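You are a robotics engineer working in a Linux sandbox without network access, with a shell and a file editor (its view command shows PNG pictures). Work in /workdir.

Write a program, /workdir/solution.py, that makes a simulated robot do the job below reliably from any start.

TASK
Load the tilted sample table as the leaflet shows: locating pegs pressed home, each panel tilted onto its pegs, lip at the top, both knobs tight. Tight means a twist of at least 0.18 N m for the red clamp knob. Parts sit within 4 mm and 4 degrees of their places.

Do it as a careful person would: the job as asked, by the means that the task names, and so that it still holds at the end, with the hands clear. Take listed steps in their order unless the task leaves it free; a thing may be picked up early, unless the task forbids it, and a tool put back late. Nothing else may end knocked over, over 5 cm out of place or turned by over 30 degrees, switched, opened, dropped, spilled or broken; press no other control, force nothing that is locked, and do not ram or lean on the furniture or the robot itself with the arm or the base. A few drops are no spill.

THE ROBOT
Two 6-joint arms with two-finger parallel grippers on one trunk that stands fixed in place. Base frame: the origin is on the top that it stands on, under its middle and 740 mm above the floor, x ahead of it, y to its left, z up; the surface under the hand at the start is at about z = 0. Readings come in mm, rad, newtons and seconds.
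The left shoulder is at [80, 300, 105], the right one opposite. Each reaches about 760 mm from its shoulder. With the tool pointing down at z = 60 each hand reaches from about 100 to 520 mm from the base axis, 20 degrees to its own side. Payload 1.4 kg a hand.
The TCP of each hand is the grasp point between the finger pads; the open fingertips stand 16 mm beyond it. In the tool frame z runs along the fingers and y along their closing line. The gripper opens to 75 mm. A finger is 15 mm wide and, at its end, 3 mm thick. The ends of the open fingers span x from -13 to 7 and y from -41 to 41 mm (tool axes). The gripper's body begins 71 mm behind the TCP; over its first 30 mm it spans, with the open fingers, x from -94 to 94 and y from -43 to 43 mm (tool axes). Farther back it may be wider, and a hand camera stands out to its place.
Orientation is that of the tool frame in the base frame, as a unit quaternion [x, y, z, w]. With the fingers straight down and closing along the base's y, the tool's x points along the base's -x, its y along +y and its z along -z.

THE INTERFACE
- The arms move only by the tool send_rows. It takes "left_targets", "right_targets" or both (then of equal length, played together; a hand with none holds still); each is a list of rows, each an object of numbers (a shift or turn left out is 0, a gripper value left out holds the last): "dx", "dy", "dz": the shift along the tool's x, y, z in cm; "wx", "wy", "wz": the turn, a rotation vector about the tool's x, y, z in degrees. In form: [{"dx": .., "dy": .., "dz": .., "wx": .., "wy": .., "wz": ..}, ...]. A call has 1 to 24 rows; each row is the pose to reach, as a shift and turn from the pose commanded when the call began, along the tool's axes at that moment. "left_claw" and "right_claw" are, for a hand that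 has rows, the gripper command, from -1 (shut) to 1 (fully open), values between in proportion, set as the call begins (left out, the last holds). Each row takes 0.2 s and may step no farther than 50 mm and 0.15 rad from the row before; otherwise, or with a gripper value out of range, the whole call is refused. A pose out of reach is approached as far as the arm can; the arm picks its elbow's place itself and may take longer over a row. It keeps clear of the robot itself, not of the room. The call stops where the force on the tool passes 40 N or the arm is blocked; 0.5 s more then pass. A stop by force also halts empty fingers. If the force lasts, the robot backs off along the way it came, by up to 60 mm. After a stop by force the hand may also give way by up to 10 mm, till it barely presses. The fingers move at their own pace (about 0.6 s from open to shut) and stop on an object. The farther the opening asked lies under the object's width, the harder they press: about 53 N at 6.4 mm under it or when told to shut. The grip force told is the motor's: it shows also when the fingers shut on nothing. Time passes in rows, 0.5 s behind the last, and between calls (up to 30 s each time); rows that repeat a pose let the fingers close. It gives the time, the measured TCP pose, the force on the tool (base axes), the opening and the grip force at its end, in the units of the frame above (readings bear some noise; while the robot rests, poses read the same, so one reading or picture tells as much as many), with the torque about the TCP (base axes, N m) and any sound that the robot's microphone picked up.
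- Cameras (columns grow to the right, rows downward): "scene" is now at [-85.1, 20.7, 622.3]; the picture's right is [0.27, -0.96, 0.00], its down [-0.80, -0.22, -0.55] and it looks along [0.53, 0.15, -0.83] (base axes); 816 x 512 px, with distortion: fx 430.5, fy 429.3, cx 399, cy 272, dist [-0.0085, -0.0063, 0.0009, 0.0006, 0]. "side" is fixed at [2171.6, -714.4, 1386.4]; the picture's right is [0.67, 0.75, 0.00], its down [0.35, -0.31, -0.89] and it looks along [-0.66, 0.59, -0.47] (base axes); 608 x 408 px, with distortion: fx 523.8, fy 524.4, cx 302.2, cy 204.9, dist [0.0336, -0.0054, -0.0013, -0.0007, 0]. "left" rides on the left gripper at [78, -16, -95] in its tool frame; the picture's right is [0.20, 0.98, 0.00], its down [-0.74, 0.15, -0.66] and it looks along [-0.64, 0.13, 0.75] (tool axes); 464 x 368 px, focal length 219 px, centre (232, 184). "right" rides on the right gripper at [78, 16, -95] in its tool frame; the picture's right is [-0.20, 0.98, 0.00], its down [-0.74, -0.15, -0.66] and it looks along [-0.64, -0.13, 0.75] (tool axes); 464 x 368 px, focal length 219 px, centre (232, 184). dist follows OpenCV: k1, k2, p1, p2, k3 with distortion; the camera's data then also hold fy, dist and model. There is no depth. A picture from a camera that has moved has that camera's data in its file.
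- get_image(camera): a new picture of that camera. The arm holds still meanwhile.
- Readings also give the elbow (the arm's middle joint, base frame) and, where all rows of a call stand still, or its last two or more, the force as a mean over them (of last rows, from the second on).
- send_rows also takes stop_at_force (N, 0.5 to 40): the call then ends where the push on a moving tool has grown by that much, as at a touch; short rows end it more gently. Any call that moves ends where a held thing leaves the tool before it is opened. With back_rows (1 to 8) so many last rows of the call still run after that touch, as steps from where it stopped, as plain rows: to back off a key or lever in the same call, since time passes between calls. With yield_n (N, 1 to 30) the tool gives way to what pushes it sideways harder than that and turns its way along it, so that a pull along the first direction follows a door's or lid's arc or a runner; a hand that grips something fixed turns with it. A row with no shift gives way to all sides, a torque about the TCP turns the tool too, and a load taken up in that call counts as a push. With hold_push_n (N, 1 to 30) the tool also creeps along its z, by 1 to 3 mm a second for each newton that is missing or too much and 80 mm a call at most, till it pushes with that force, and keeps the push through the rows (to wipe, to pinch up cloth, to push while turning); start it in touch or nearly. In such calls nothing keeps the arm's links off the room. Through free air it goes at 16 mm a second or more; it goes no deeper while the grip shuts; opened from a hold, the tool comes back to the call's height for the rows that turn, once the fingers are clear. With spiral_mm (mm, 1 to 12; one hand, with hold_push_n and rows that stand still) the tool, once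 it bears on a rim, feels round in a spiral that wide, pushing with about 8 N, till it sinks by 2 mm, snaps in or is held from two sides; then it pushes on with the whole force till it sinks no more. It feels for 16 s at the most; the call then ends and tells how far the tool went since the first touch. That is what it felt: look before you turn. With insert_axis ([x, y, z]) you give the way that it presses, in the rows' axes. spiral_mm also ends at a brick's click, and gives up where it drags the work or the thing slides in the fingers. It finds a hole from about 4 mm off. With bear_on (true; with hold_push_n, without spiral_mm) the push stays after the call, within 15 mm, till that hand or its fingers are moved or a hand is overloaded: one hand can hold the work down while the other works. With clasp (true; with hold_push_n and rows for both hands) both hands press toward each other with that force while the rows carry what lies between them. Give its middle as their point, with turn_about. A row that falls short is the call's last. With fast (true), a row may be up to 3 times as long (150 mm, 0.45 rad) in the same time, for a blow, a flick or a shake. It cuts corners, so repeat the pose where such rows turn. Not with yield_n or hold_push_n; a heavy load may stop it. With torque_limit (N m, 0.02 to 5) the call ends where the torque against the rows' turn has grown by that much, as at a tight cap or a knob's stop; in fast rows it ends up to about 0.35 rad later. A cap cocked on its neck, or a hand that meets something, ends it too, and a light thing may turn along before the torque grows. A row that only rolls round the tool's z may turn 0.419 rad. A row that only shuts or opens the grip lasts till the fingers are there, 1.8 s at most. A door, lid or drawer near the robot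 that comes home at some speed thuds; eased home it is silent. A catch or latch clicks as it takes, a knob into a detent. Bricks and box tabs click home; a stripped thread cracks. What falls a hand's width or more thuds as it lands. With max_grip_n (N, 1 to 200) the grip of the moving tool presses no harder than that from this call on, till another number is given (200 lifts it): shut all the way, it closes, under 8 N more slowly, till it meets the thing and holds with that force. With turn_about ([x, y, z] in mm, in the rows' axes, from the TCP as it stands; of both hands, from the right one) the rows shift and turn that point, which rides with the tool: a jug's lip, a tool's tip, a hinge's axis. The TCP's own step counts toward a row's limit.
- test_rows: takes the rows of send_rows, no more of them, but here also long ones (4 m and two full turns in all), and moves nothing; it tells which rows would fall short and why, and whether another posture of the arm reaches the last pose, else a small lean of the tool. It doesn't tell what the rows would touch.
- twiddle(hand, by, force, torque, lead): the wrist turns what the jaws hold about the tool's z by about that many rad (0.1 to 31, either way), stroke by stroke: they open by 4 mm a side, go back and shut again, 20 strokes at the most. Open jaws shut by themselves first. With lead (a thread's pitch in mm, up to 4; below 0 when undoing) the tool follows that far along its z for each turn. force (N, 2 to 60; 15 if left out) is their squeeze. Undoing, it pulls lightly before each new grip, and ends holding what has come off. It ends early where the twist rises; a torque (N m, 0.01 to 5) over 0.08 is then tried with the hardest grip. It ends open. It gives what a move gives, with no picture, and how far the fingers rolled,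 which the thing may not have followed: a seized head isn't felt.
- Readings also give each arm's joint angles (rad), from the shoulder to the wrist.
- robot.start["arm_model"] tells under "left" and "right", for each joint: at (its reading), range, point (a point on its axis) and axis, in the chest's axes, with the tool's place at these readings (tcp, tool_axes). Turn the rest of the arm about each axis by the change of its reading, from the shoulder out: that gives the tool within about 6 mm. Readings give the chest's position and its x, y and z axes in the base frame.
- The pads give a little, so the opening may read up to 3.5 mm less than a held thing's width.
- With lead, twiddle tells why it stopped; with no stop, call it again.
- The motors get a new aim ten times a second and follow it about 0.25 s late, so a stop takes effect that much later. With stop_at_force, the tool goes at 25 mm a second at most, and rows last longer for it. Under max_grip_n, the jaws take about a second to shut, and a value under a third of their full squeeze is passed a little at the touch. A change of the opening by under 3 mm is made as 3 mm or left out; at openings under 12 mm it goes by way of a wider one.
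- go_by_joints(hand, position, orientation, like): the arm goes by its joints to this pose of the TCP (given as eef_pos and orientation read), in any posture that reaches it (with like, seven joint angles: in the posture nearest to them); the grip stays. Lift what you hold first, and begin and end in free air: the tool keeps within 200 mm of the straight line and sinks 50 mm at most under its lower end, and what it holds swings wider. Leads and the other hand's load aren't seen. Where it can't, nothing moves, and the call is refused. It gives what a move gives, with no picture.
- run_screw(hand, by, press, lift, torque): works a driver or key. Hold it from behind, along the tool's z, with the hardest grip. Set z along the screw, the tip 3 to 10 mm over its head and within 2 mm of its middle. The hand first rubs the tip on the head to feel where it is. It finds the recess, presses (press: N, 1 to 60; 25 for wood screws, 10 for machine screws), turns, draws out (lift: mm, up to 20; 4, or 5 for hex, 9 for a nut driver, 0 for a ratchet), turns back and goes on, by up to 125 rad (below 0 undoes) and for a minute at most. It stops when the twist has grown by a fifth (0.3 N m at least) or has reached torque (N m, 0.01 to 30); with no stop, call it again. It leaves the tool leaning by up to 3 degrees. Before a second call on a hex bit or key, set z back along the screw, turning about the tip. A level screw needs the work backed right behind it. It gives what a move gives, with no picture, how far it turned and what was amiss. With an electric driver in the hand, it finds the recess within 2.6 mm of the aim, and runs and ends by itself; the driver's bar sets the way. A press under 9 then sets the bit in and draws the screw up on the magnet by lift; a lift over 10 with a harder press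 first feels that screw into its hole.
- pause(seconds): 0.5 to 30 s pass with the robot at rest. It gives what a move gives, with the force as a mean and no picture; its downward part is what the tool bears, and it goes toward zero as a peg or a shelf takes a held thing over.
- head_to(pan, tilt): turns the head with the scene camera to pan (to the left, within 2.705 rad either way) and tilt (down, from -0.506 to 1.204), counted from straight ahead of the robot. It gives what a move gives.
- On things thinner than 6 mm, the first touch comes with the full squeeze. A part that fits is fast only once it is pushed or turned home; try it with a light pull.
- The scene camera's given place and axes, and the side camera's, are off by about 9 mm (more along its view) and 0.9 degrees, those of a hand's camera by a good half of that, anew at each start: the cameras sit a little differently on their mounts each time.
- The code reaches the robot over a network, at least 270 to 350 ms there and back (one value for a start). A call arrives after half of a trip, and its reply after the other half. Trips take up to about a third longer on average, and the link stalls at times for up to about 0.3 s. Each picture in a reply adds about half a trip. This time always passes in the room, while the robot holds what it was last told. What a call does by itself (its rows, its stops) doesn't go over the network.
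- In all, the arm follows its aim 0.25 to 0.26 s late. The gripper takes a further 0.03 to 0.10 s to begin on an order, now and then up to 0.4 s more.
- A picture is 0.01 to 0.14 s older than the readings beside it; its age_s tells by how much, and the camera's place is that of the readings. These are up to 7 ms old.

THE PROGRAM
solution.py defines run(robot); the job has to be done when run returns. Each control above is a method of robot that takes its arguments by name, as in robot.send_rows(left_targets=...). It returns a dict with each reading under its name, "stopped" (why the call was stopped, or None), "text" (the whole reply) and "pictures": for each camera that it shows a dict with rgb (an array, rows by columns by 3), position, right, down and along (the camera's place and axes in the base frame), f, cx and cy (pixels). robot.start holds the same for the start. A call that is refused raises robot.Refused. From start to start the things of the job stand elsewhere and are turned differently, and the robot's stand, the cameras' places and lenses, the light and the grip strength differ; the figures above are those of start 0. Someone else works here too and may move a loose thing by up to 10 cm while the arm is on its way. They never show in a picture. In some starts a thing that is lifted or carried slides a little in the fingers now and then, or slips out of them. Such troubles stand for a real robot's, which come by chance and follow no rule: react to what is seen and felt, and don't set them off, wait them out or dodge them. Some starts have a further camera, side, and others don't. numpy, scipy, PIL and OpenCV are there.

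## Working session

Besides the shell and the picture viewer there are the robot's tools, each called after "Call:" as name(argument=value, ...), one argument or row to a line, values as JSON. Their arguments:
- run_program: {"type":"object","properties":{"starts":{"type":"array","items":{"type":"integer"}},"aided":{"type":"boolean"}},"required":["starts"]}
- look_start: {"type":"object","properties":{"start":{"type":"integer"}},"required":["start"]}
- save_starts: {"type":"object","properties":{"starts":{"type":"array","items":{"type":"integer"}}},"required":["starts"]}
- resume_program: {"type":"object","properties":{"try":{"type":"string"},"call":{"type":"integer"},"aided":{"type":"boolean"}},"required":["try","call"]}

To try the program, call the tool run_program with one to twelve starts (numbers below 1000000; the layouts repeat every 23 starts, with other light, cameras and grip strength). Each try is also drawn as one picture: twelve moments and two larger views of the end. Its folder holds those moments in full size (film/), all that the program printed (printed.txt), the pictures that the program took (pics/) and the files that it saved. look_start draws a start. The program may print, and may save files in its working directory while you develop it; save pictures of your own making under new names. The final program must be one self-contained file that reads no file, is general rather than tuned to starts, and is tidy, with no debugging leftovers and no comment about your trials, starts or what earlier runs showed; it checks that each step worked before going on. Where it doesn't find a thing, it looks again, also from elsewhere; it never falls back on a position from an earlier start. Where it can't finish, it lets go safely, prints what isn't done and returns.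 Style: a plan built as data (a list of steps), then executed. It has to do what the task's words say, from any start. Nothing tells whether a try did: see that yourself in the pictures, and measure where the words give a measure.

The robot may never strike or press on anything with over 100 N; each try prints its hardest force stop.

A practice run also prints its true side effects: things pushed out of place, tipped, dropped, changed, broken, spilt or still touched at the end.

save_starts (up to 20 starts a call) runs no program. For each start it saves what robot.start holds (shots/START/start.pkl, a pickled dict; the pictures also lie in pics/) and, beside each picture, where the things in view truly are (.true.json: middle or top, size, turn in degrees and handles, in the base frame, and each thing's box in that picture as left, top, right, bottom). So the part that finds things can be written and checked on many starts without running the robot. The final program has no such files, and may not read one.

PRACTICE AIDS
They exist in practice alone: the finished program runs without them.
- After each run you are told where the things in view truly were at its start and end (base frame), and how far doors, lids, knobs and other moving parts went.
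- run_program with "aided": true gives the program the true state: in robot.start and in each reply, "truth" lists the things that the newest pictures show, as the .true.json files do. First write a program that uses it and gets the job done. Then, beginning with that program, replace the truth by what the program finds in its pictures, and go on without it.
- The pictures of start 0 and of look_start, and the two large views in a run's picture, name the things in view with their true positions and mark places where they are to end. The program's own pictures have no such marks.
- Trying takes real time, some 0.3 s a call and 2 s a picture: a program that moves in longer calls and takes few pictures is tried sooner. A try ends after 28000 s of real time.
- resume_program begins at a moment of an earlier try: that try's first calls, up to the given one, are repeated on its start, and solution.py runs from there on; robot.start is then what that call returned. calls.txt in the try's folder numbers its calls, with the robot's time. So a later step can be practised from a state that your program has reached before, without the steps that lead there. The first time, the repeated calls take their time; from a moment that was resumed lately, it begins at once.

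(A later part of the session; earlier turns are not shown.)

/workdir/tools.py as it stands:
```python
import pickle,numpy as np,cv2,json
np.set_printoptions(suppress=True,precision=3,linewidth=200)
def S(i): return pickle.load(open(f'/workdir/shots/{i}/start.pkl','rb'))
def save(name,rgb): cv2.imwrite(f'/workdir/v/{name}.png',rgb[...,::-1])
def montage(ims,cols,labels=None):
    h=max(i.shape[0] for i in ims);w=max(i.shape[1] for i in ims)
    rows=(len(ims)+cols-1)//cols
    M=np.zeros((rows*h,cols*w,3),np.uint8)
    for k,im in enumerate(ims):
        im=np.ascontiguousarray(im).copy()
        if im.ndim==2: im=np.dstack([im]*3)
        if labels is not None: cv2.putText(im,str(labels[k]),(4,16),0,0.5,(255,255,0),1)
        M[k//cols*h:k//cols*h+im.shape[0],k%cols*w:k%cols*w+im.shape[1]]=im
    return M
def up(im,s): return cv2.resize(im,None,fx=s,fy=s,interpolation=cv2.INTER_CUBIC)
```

View /workdir/v/m.png

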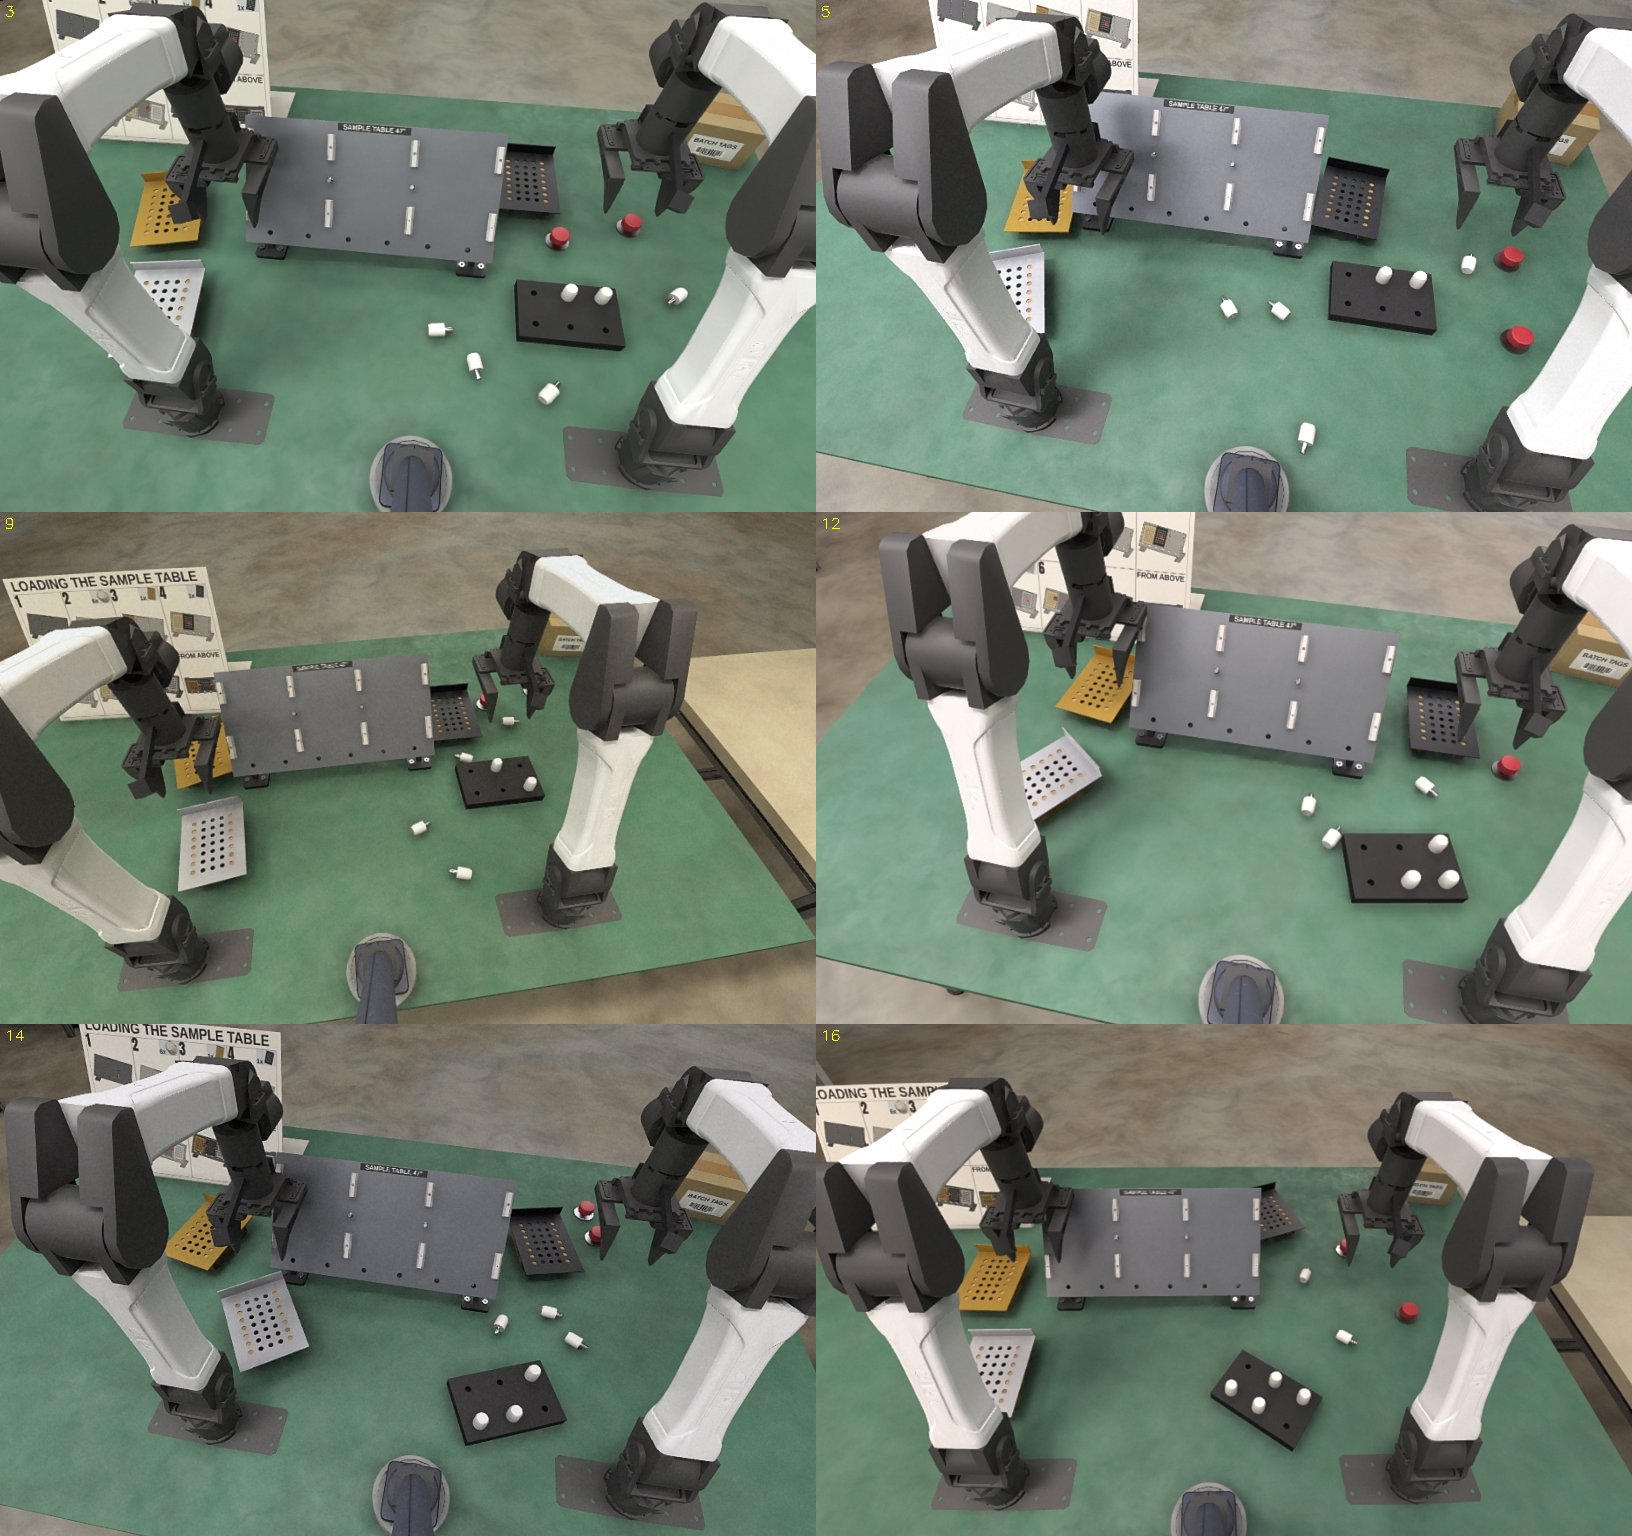

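```bash
cd /workdir; python3 -c "
from tools import *
import matplotlib
" ; python3 -c "
from tools import *
ims=[]
for i in range(23):
    T={}
    for c in ('scene','side','left','right'):
        for t in json.load(open(f'shots/{i}/pics/000_{c}.true.json'))['things']:
            T[(t['name'],tuple(t['centre']))]=t
    im=np.full((300,400,3),60,np.uint8)
    def P(x,y): return (int(200-y*0.3),int(270-x*0.3))
    for sy in (300,-300): cv2.circle(im,P(60,sy),12,(200,200,200),1)
    n=0
    for t in T.values():
        c=t['centre'];s=t['size'];a=np.radians(t['yaw'])
        col={'b':(0,0,0),'g':(220,180,0),'s':(200,200,220),'w':(255,255,255),'r':(255,0,0),'p':(100,60,20)}[t['name'][0]]
        if t['tilt']>45: s=[s[2],s[0]]
        if t['name'][0]=='w': n+=1
        u=np.array([np.cos(a),np.sin(a)]);v=np.array([-u[1],u[0]])
        pts=[P(*(np.array(c[:2])+u*s[0]/2*i+v*s[1]/2*j)) for i,j in((1,1),(1,-1),(-1,-1),(-1,1))]
        cv2.polylines(im,[np.array(pts)],True,col if t['tilt']<45 else (0,255,255),1)
    cv2.putText(im,f'{i} n={n}',(4,16),0,0.5,(255,255,0),1)
    im[-1]=255;im[:,-1]=255
    ims.append(im)
save('m',montage(ims,4))
ids=[2,4,6,7,8,11]
save('m2',montage([S(i)['pictures']['scene']['rgb'] for i in ids],2,ids))
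"; grep -v -e carton -e 'peg \[' truth_all.txt | awk '{print $1,$2,$3}' | sort | uniq -c | sort -rn | head; for n in 'black sample' 'gold sample' 'silver sample' 'peg block'; do grep "$n" truth_all.txt; done
```

```text
     46 red clamp knob
     23 silver sample panel
     23 gold sample panel
     23 black sample panel
      6 peg block [315.0,
      4 peg block [265.0,
      1 peg block [327.0,
      1 peg block [326.0,
      1 peg block [319.0,
      1 peg block [306.0,
     black sample panel [523.0, -87.0, 41.0] [110.0, 150.0, 22.0] -61.0 0
     black sample panel [541.0, -136.0, 41.0] [110.0, 150.0, 22.0] -57.0 0
     black sample panel [609.0, -66.0, 41.0] [110.0, 150.0, 22.0] -91.0 0
     black sample panel [527.0, -164.0, 41.0] [110.0, 150.0, 22.0] -90.0 0
     black sample panel [549.0, -188.0, 41.0] [110.0, 150.0, 22.0] -80.0 0
     black sample panel [492.0, -116.0, 41.0] [110.0, 150.0, 22.0] -97.0 0
     black sample panel [506.0, -208.0, 41.0] [110.0, 150.0, 22.0] -59.0 0
     black sample panel [560.0, -96.0, 41.0] [110.0, 150.0, 22.0] -74.0 0
     black sample panel [597.0, -160.0, 41.0] [110.0, 150.0, 22.0] -108.0 0
     black sample panel [497.0, -208.0, 41.0] [110.0, 150.0, 22.0] -91.0 0
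     black sample panel [584.0, -175.0, 41.0] [110.0, 150.0, 22.0] -119.0 0
     black sample panel [541.0, -150.0, 41.0] [110.0, 150.0, 22.0] -106.0 0
     black sample panel [504.0, -269.0, 41.0] [110.0, 150.0, 22.0] -90.0 0
     black sample panel [534.0, -113.0, 41.0] [110.0, 150.0, 22.0] -78.0 0
     black sample panel [484.0, -189.0, 41.0] [110.0, 150.0, 22.0] -76.0 0
     black sample panel [563.0, -142.0, 41.0] [110.0, 150.0, 22.0] -118.0 0
     black sample panel [624.0, -140.0, 41.0] [110.0, 150.0, 22.0] -69.0 0
     black sample panel [512.0, -184.0, 41.0] [110.0, 150.0, 22.0] -89.0 0
     black sample panel [570.0, -204.0, 41.0] [110.0, 150.0, 22.0] -68.0 0
     black sample panel [599.0, -115.0, 41.0] [110.0, 150.0, 22.0] -126.0 0
     black sample panel [597.0, -131.0, 41.0] [110.0, 150.0, 22.0] -114.0 0
     black sample panel [535.0, -138.0, 41.0] [110.0, 150.0, 22.0] -67.0 0
     black sample panel [459.0, -296.0, 41.0] [110.0, 150.0, 22.0] -71.0 0
     gold sample panel [440.0, 510.0, 41.0] [110.0, 150.0, 22.0] -112.0 0
     gold sample panel [469.0, 472.0, 41.0] [110.0, 150.0, 22.0] -113.0 0
     gold sample panel [486.0, 462.0, 41.0] [110.0, 150.0, 22.0] -99.0 0
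     gold sample panel [388.0, 459.0, 41.0] [110.0, 150.0, 22.0] -76.0 0
     gold sample panel [490.0, 429.0, 41.0] [110.0, 150.0, 22.0] -79.0 0
     gold sample panel [407.0, 415.0, 41.0] [110.0, 150.0, 22.0] -81.0 0
     gold sample panel [447.0, 410.0, 41.0] [110.0, 150.0, 22.0] -92.0 0
     gold sample panel [414.0, 425.0, 41.0] [110.0, 150.0, 22.0] -108.0 0
     gold sample panel [460.0, 451.0, 41.0] [110.0, 150.0, 22.0] -61.0 0
     gold sample panel [457.0, 330.0, 41.0] [110.0, 150.0, 22.0] -73.0 0
     gold sample panel [479.0, 417.0, 41.0] [110.0, 150.0, 22.0] -97.0 0
     gold sample panel [437.0, 433.0, 41.0] [110.0, 150.0, 22.0] -74.0 0
     gold sample panel [471.0, 330.0, 41.0] [110.0, 150.0, 22.0] -99.0 0
     gold sample panel [475.0, 451.0, 41.0] [110.0, 150.0, 22.0] -78.0 0
     gold sample panel [392.0, 453.0, 41.0] [110.0, 150.0, 22.0] -102.0 0
     gold sample panel [434.0, 446.0, 41.0] [110.0, 150.0, 22.0] -89.0 0
     gold sample panel [430.0, 427.0, 41.0] [110.0, 150.0, 22.0] -93.0 0
     gold sample panel [465.0, 461.0, 41.0] [110.0, 150.0, 22.0] -56.0 0
     gold sample panel [427.0, 452.0, 41.0] [110.0, 150.0, 22.0] -87.0 0
     gold sample panel [443.0, 384.0, 41.0] [110.0, 150.0, 22.0] -82.0 0
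     gold sample panel [468.0, 389.0, 41.0] [110.0, 150.0, 22.0] -58.0 0
     gold sample panel [504.0, 420.0, 41.0] [110.0, 150.0, 22.0] -99.0 0
     gold sample panel [469.0, 342.0, 41.0] [110.0, 150.0, 22.0] -111.0 0
     silver sample panel [152.0, 460.0, 41.0] [110.0, 150.0, 22.0] -122.0 0
     silver sample panel [268.0, 372.0, 41.0] [110.0, 150.0, 22.0] -64.0 0
     silver sample panel [270.0, 357.0, 41.0] [110.0, 150.0, 22.0] -85.0 0
     silver sample panel [194.0, 399.0, 41.0] [110.0, 150.0, 22.0] -81.0 0
     silver sample panel [245.0, 388.0, 41.0] [110.0, 150.0, 22.0] -82.0 0
     silver sample panel [206.0, 397.0, 41.0] [110.0, 150.0, 22.0] -68.0 0
     silver sample panel [230.0, 402.0, 41.0] [110.0, 150.0, 22.0] -71.0 0
     silver sample panel [197.0, 422.0, 41.0] [110.0, 150.0, 22.0] -113.0 0
     silver sample panel [227.0, 288.0, 41.0] [110.0, 150.0, 22.0] -74.0 0
     silver sample panel [242.0, 275.0, 41.0] [110.0, 150.0, 22.0] -82.0 0
     silver sample panel [264.0, 364.0, 41.0] [110.0, 150.0, 22.0] -60.0 0
     silver sample panel [233.0, 424.0, 41.0] [110.0, 150.0, 22.0] -110.0 0
     silver sample panel [255.0, 355.0, 41.0] [110.0, 150.0, 22.0] -128.0 0
     silver sample panel [256.0, 361.0, 41.0] [110.0, 150.0, 22.0] -66.0 0
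     silver sample panel [222.0, 279.0, 41.0] [110.0, 150.0, 22.0] -56.0 0
     silver sample panel [252.0, 416.0, 41.0] [110.0, 150.0, 22.0] -93.0 0
     silver sample panel [224.0, 361.0, 41.0] [110.0, 150.0, 22.0] -90.0 0
     silver sample panel [255.0, 342.0, 41.0] [110.0, 150.0, 22.0] -70.0 0
     silver sample panel [223.0, 443.0, 41.0] [110.0, 150.0, 22.0] -98.0 0
     silver sample panel [271.0, 353.0, 41.0] [110.0, 150.0, 22.0] -90.0 0
     silver sample panel [240.0, 305.0, 41.0] [110.0, 150.0, 22.0] -125.0 0
     silver sample panel [273.0, 368.0, 41.0] [110.0, 150.0, 22.0] -89.0 0
     silver sample panel [244.0, 258.0, 41.0] [110.0, 150.0, 22.0] -89.0 0
     peg block [265.0, -120.0, 10.0] [156.0, 100.0, 20.0] -90.0 0
     peg block [327.0, -152.0, 10.0] [156.0, 100.0, 20.0] -98.0 0
     peg block [315.0, -170.0, 10.0] [156.0, 100.0, 20.0] -90.0 0
     peg block [265.0, -220.0, 10.0] [156.0, 100.0, 20.0] -90.0 0
     peg block [299.0, -161.0, 10.0] [156.0, 100.0, 20.0] -90.0 0
     peg block [315.0, -170.0, 10.0] [156.0, 100.0, 20.0] -90.0 0
     peg block [265.0, -220.0, 10.0] [156.0, 100.0, 20.0] -90.0 0
     peg block [233.0, -71.0, 10.0] [156.0, 100.0, 20.0] -90.0 0
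     peg block [315.0, -220.0, 10.0] [156.0, 100.0, 20.0] -90.0 0
     peg block [315.0, -270.0, 10.0] [156.0, 100.0, 20.0] -90.0 0
     peg block [319.0, -177.0, 10.0] [156.0, 100.0, 20.0] -88.0 0
     peg block [265.0, -220.0, 10.0] [156.0, 100.0, 20.0] -90.0 0
     peg block [221.0, -200.0, 10.0] [156.0, 100.0, 20.0] -79.0 0
     peg block [306.0, -177.0, 10.0] [156.0, 100.0, 20.0] -86.0 0
     peg block [160.0, -124.0, 10.0] [156.0, 100.0, 20.0] -68.0 0
     peg block [315.0, -170.0, 10.0] [156.0, 100.0, 20.0] -90.0 0
     peg block [186.0, -96.0, 10.0] [156.0, 100.0, 20.0] -126.0 0
     peg block [315.0, -170.0, 10.0] [156.0, 100.0, 20.0] -90.0 0
     peg block [237.0, -226.0, 10.0] [156.0, 100.0, 20.0] -124.0 0
     peg block [303.0, -222.0, 10.0] [156.0, 100.0, 20.0] -91.0 0
     peg block [180.0, -94.0, 10.0] [156.0, 100.0, 20.0] -118.0 0
     peg block [326.0, -154.0, 10.0] [156.0, 100.0, 20.0] -90.0 0
     peg block [248.0, -340.0, 10.0] [156.0, 100.0, 20.0] -89.0 0Traceback (most recent call last):
  File "<string>", line 3, in <module>
    import matplotlib
ModuleNotFoundError: No module named 'matplotlib'
Traceback (most recent call last):
  File "<string>", line 15, in <module>
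    col={'b':(0,0,0),'g':(220,180,0),'s':(200,200,220),'w':(255,255,255),'r':(255,0,0),'p':(100,60,20)}[t['name'][0]]
        ~~~~~~~~~~~~~~~~~~~~~~~~~~~~~~~~~~~~~~~~~~~~~~~~~~~~~~~~~~~~~~~~~~~~~~~~~~~~~~~~~~~~~~~~~~~~~~~^^^^^^^^^^^^^^
KeyError: 'l'
```

View /workdir/v/m.png

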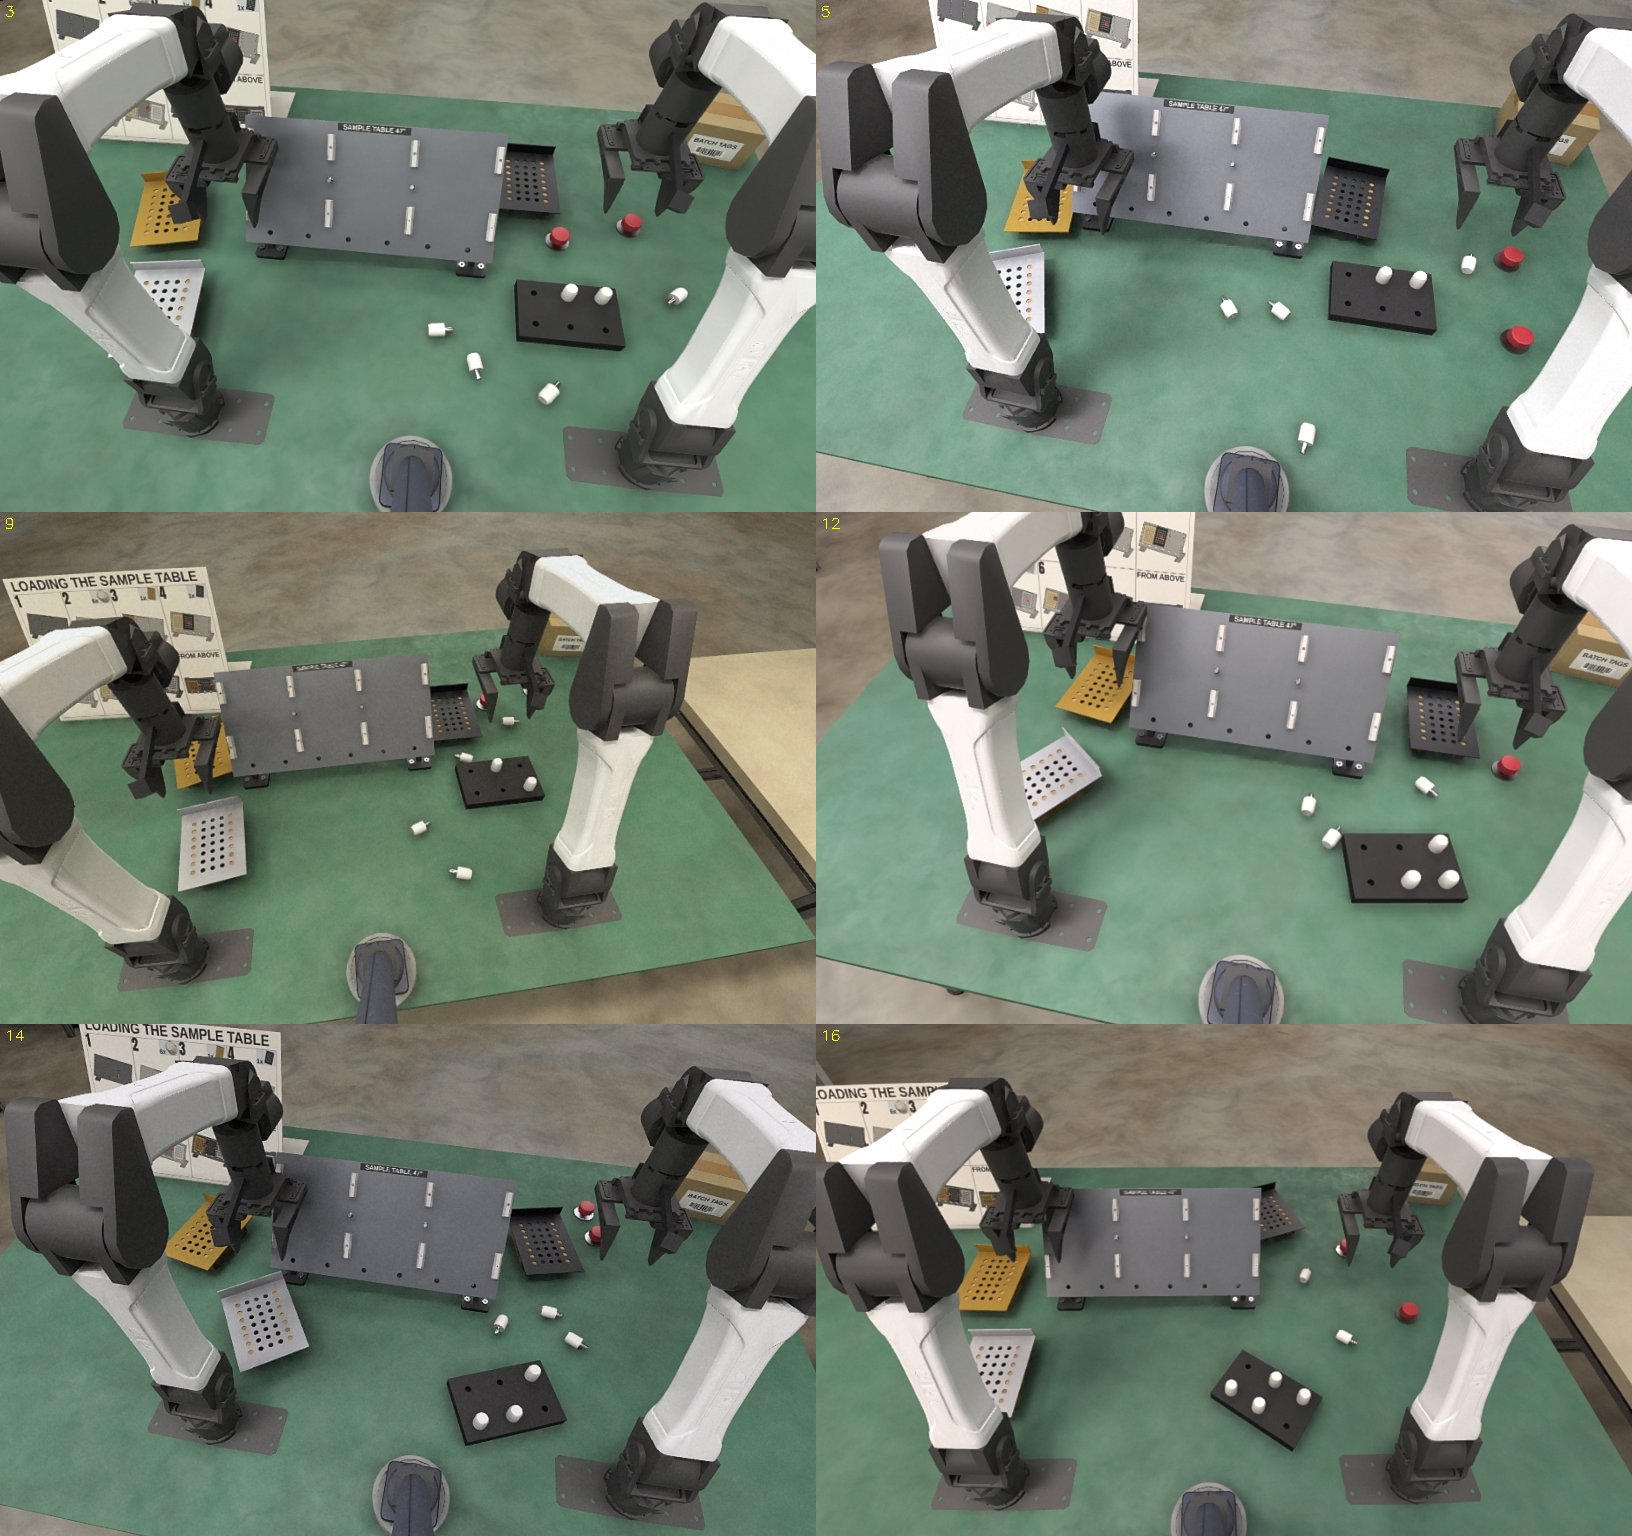

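View /workdir/v/m2.png

```text
The path /workdir/v/m2.png does not exist. Please provide a valid path.
```

```bash
cd /workdir; cat shots/*/pics/*.true.json | grep -o '"name": "[^"]*"' | sort | uniq -c; grep -h -o '{"name": "l[^}]*}' shots/*/pics/*.true.json | head -5; python3 -c "
from tools import *
ims=[]
for i in range(23):
    T={}
    for c in ('scene','side','left','right'):
        for t in json.load(open(f'shots/{i}/pics/000_{c}.true.json'))['things']:
            T[(t['name'],tuple(t['centre']))]=t
    im=np.full((300,400,3),60,np.uint8)
    def P(x,y): return (int(200-y*0.3),int(270-x*0.3))
    for sy in (300,-300): cv2.circle(im,P(60,sy),12,(200,200,200),1)
    n=0
    for t in T.values():
        c=t['centre'];s=t['size'];a=np.radians(t['yaw'])
        col={'b':(0,0,0),'g':(220,180,0),'s':(200,200,220),'w':(255,255,255),'r':(255,0,0),'p':(100,60,20)}.get(t['name'][0],(0,255,0))
        if t['tilt']>45: s=[s[2],s[0]]
        if t['name'][0]=='w': n+=1
        u=np.array([np.cos(a),np.sin(a)]);v=np.array([-u[1],u[0]])
        pts=[P(*(np.array(c[:2])+u*s[0]/2*i+v*s[1]/2*j)) for i,j in((1,1),(1,-1),(-1,-1),(-1,1))]
        cv2.polylines(im,[np.array(pts)],True,col if t['tilt']<45 else (0,255,255),1)
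    cv2.putText(im,f'{i} n={n}',(4,16),0,0.5,(255,255,0),1)
    im[-1]=255;im[:,-1]=255
    ims.append(im)
save('m',montage(ims,4))
ids=[2,4,6,7,8,11]
save('m2',montage([S(i)['pictures']['scene']['rgb'] for i in ids],2,ids))
"
```

```text
     88 "name": "batch tag carton"
    104 "name": "black sample panel"
    104 "name": "gold sample panel"
     32 "name": "leaflet"
    308 "name": "panel rest"
    104 "name": "peg block"
    208 "name": "red clamp knob"
    104 "name": "silver sample panel"
    568 "name": "white locating peg"
{"name": "leaflet", "centre": [676.0, 544.0, 133.0], "size": [420.0, 193.0, 265.0], "yaw": -87.0, "tilt": 0, "foot_top_z": [0.0, 265.0], "box": [224, 252, 464, 368]}
{"name": "leaflet", "centre": [676.0, 544.0, 133.0], "size": [420.0, 193.0, 265.0], "yaw": -87.0, "tilt": 0, "foot_top_z": [0.0, 265.0]}
{"name": "leaflet", "centre": [676.0, 544.0, 133.0], "size": [420.0, 193.0, 265.0], "yaw": -87.0, "tilt": 0, "foot_top_z": [0.0, 265.0], "box": [275, 89, 300, 132]}
{"name": "leaflet", "centre": [676.0, 544.0, 133.0], "size": [420.0, 193.0, 265.0], "yaw": -87.0, "tilt": 0, "foot_top_z": [0.0, 265.0], "box": [432, 134, 467, 161]}
{"name": "leaflet", "centre": [723.0, 422.0, 133.0], "size": [420.0, 193.0, 265.0], "yaw": -89.0, "tilt": 0, "foot_top_z": [0.0, 265.0], "box": [154, 225, 408, 368]}
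```

View /workdir/v/m.png

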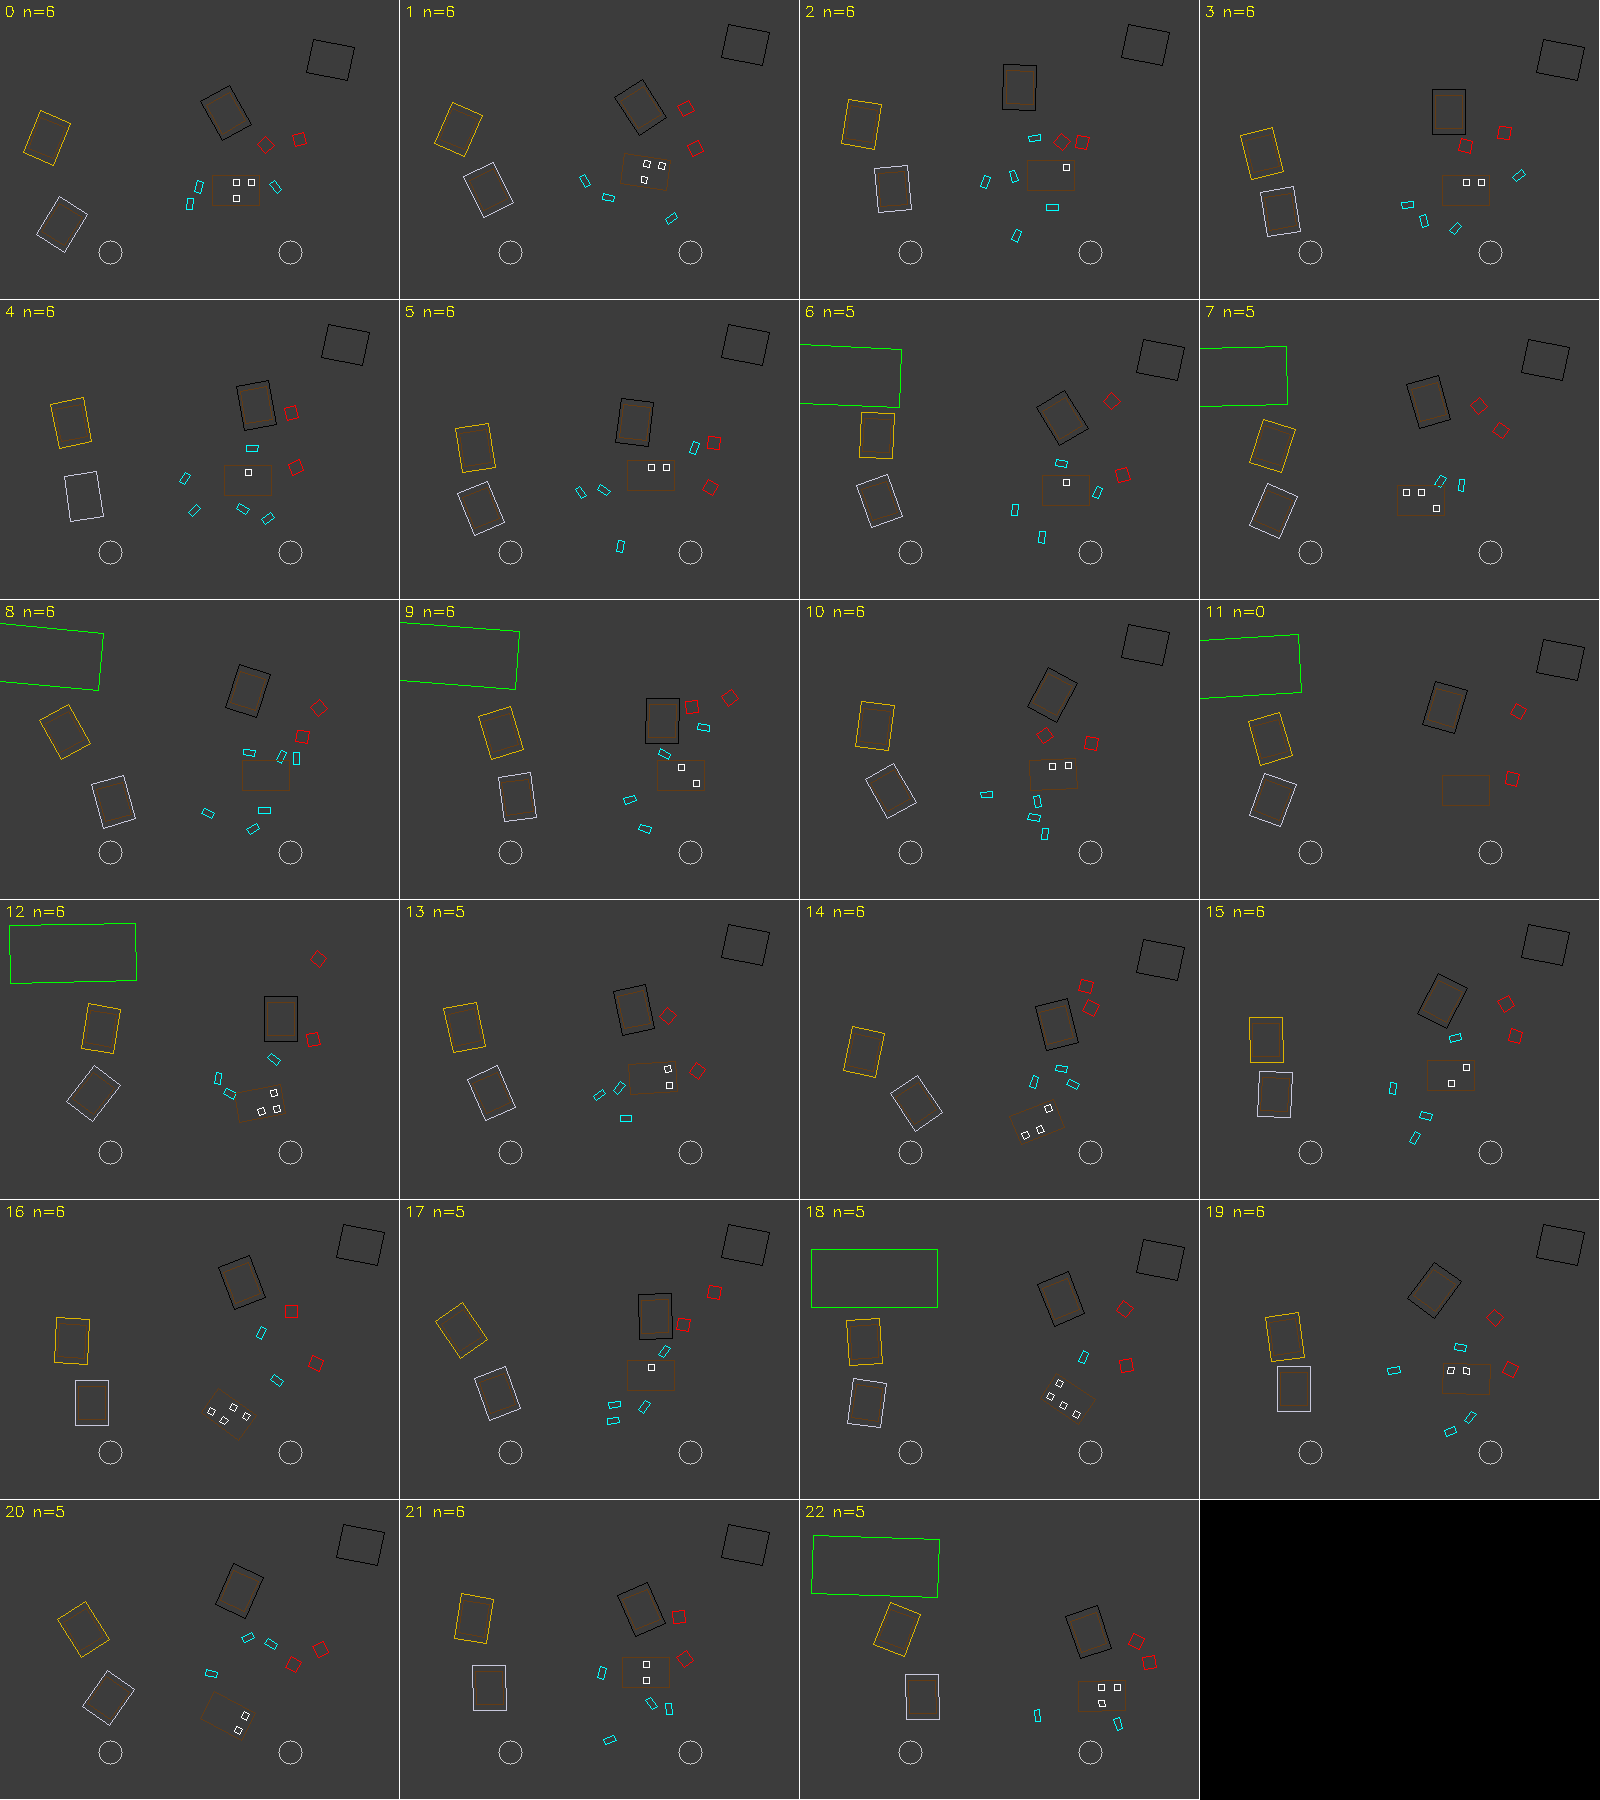

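View /workdir/v/m2.png

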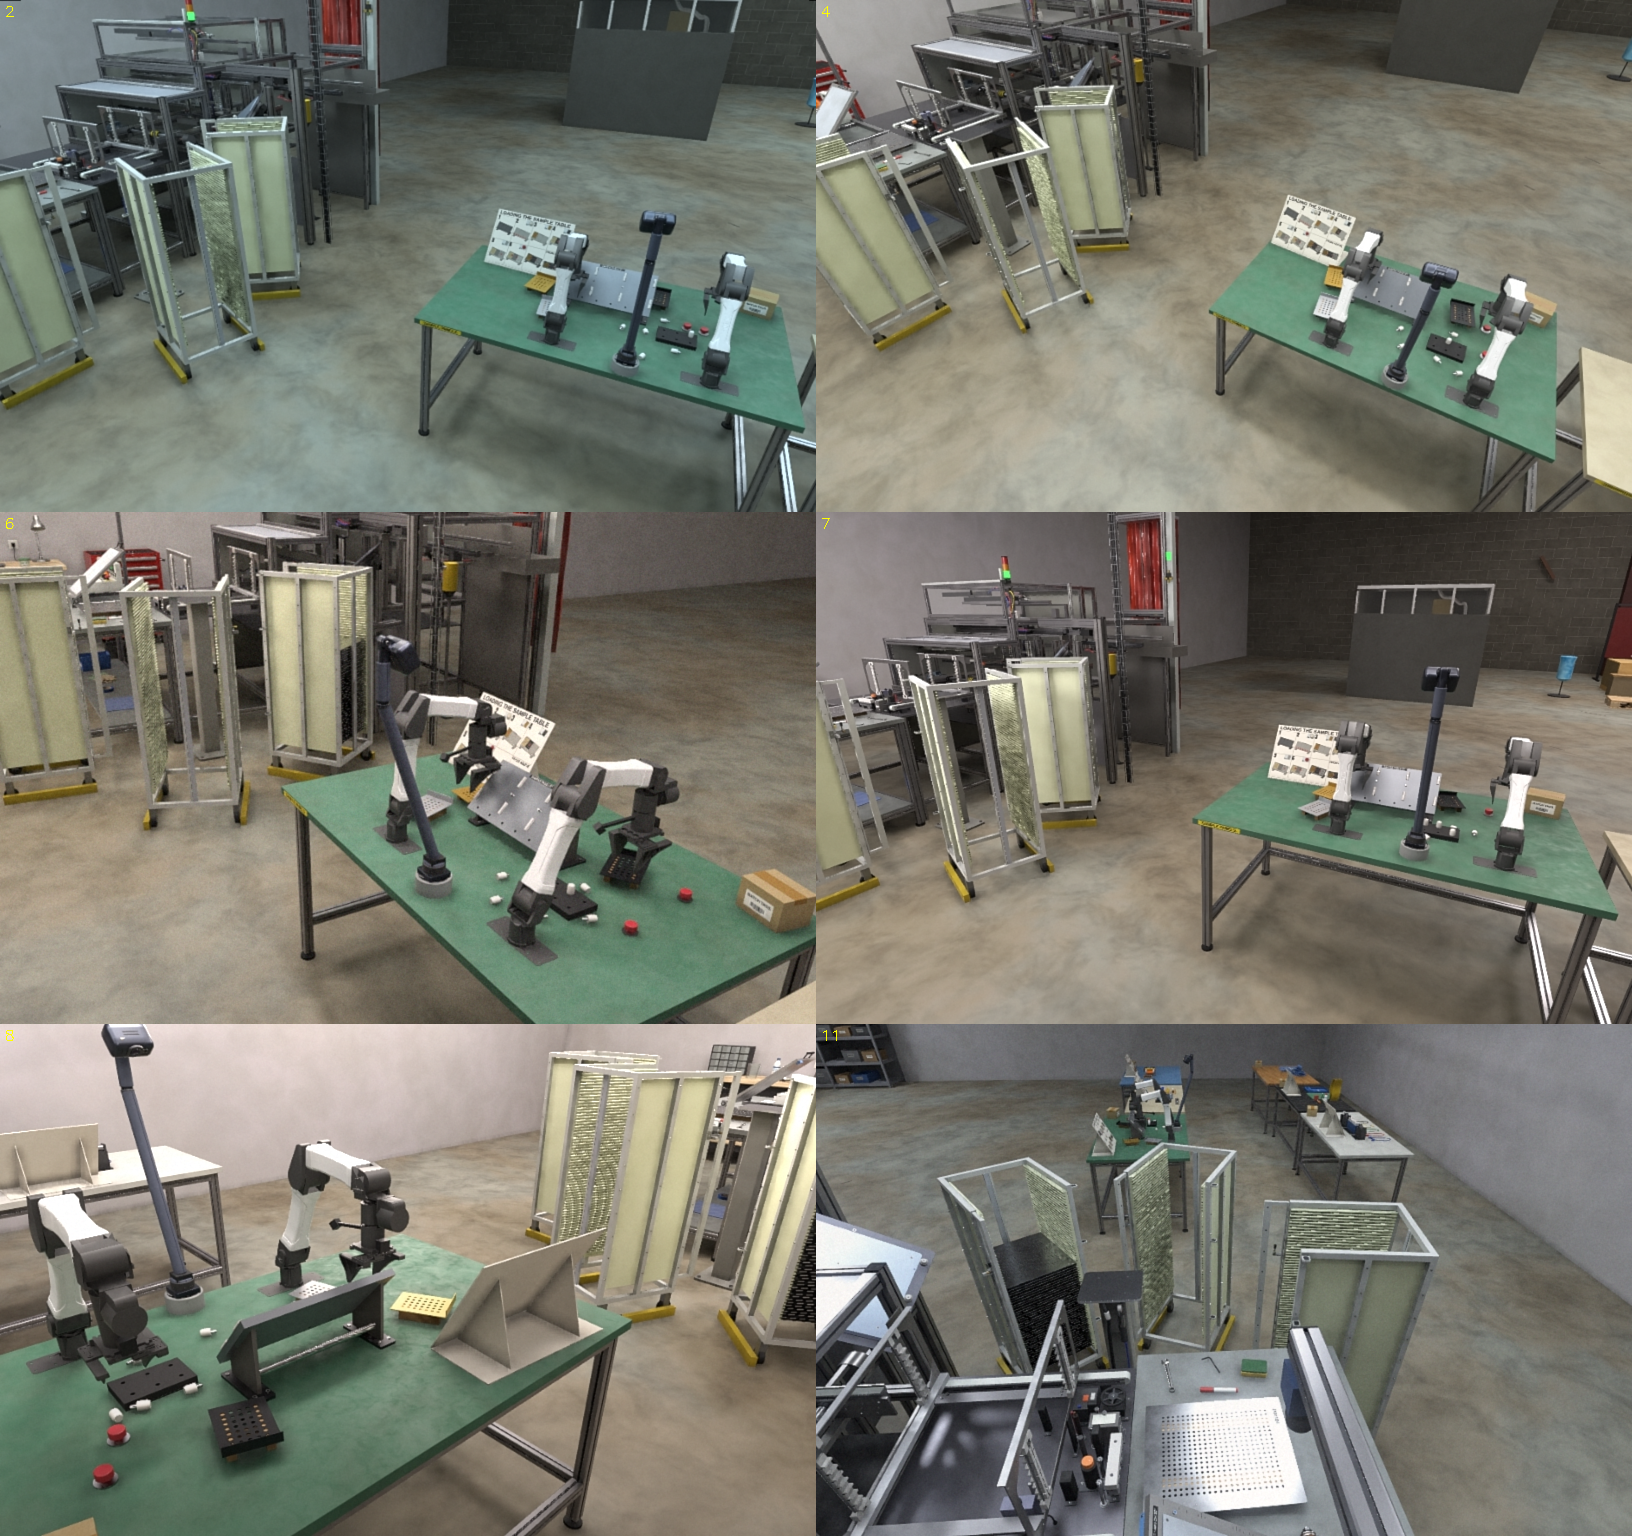

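```bash
cd /workdir; grep -h -o '{"name": "l[^}]*}' shots/9/pics/*.true.json | head -1; cat > lib0.py <<'E'
import numpy as np, cv2, pickle
from scipy.spatial.transform import Rotation as Rot
np.set_printoptions(suppress=True,precision=2,linewidth=200)
DOWN=np.diag([-1.,1,-1])
def rv(*v): return Rot.from_rotvec(np.radians(v)).as_matrix()
def ori(yaw=0,pitch=0,roll=0):
    """pitch>0: fingers lean forward"""
    return rv(0,0,yaw)@rv(0,-pitch,0)@DOWN@rv(0,0,roll)
CAM={'left':np.array([78.,-16,-95]),'right':np.array([78.,16,-95])}
LOG=[]
class Arm:
    def __init__(s,robot,h):
        s.robot=robot;s.h=h;s.last=robot.start
        s.p,s.R=s.meas()
    def meas(s):
        r=s.last
        return np.array(r[s.h+'_eef_pos'],float),Rot.from_quat(r[s.h+'_orientation']).as_matrix()
    def rows(s,p,R,step=40,astep=0.13,hold=0):
        d=s.R.T@(np.array(p,float)-s.p);w=Rot.from_matrix(s.R.T@R).as_rotvec()
        n=max(1,int(np.ceil(max(np.linalg.norm(d)/step,np.linalg.norm(w)/astep))))
        return d,w,n
    def move(s,p,R=None,step=40,astep=0.13,hold=0,claw=None,say=True,**kw):
        if R is None: R=s.R
        while True:
            d,w,n=s.rows(p,R,step,astep)
            m=min(n,24-hold)
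            ks=list(range(1,m+1))+[m]*hold
            rows=[dict(zip(('dx','dy','dz','wx','wy','wz'),map(float,np.r_[d*k/n/10,np.degrees(w)*k/n]))) for k in ks]
            a={s.h+'_targets':rows}
            if claw is not None: a[s.h+'_claw']=claw
            s.last=r=s.robot.send_rows(**a,**kw)
            s.p=s.p+s.R@d*m/n;s.R=s.R@Rot.from_rotvec(w*m/n).as_matrix()
            if say: s.say()
            if m==n or r['stopped']: return r
    def say(s,tag=''):
        r=s.last;mp,mR=s.meas()
        print(tag,s.h,'t',r['time'],'cmd',s.p,'err',mp-s.p,np.degrees(Rot.from_matrix(mR@s.R.T).as_rotvec()),'F',r[s.h+'_ft_force'],'M',r[s.h+'_moment'],'w',r[s.h+'_gripper_width'],r[s.h+'_finger_force'],'q',r[s.h+'_joint angles'],r['stopped'],list(r.get('pictures',{})))
    def look(s,cam=None,tag=''):
        r=s.robot.get_image(camera=cam or s.h)
        LOG.append((tag,r))
        return r
def dump(): pickle.dump(LOG,open('log.pkl','wb'))
E
cat lib0.py > solution.py; cat >> solution.py <<'E'
def run(robot):
    L=Arm(robot,'left');R=Arm(robot,'right')
    print(robot.start.get('truth'))
    print([m for m in dir(robot) if not m.startswith('_')])
    r=L.move(L.p+[0,0,100]); print(r['text']); print(r.keys())
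    L.move([330,330,260],ori(0,30))
    r=L.look();print(r['text']); print(r.keys())
    L.move([520,450,260],ori(10,40))
    L.look()
    L.move([560,560,260],ori(10,40))
    L.look()
    L.move([560,380,260],ori(0,40))
    L.look()
    L.move([300,250,260],ori(0,20))
    L.look()
    L.move([300,150,200],ori(-15,20))
    L.look()
    L.move([300,450,260],ori(20,20))
    R.move(R.p+[0,0,100])
    R.move([280,-100,220],ori(20,0))
    R.look()
    R.move([300,0,170],ori(0,20))
    R.look()
    R.move([300,50,140],ori(0,47))
    R.look();R.look('scene');R.look('side')
    dump()
E
```

```text
{"name": "leaflet", "centre": [713.0, 484.0, 133.0], "size": [420.0, 193.0, 265.0], "yaw": -94.0, "tilt": 0, "foot_top_z": [0.0, 265.0], "box": [183, 273, 408, 368]}
```

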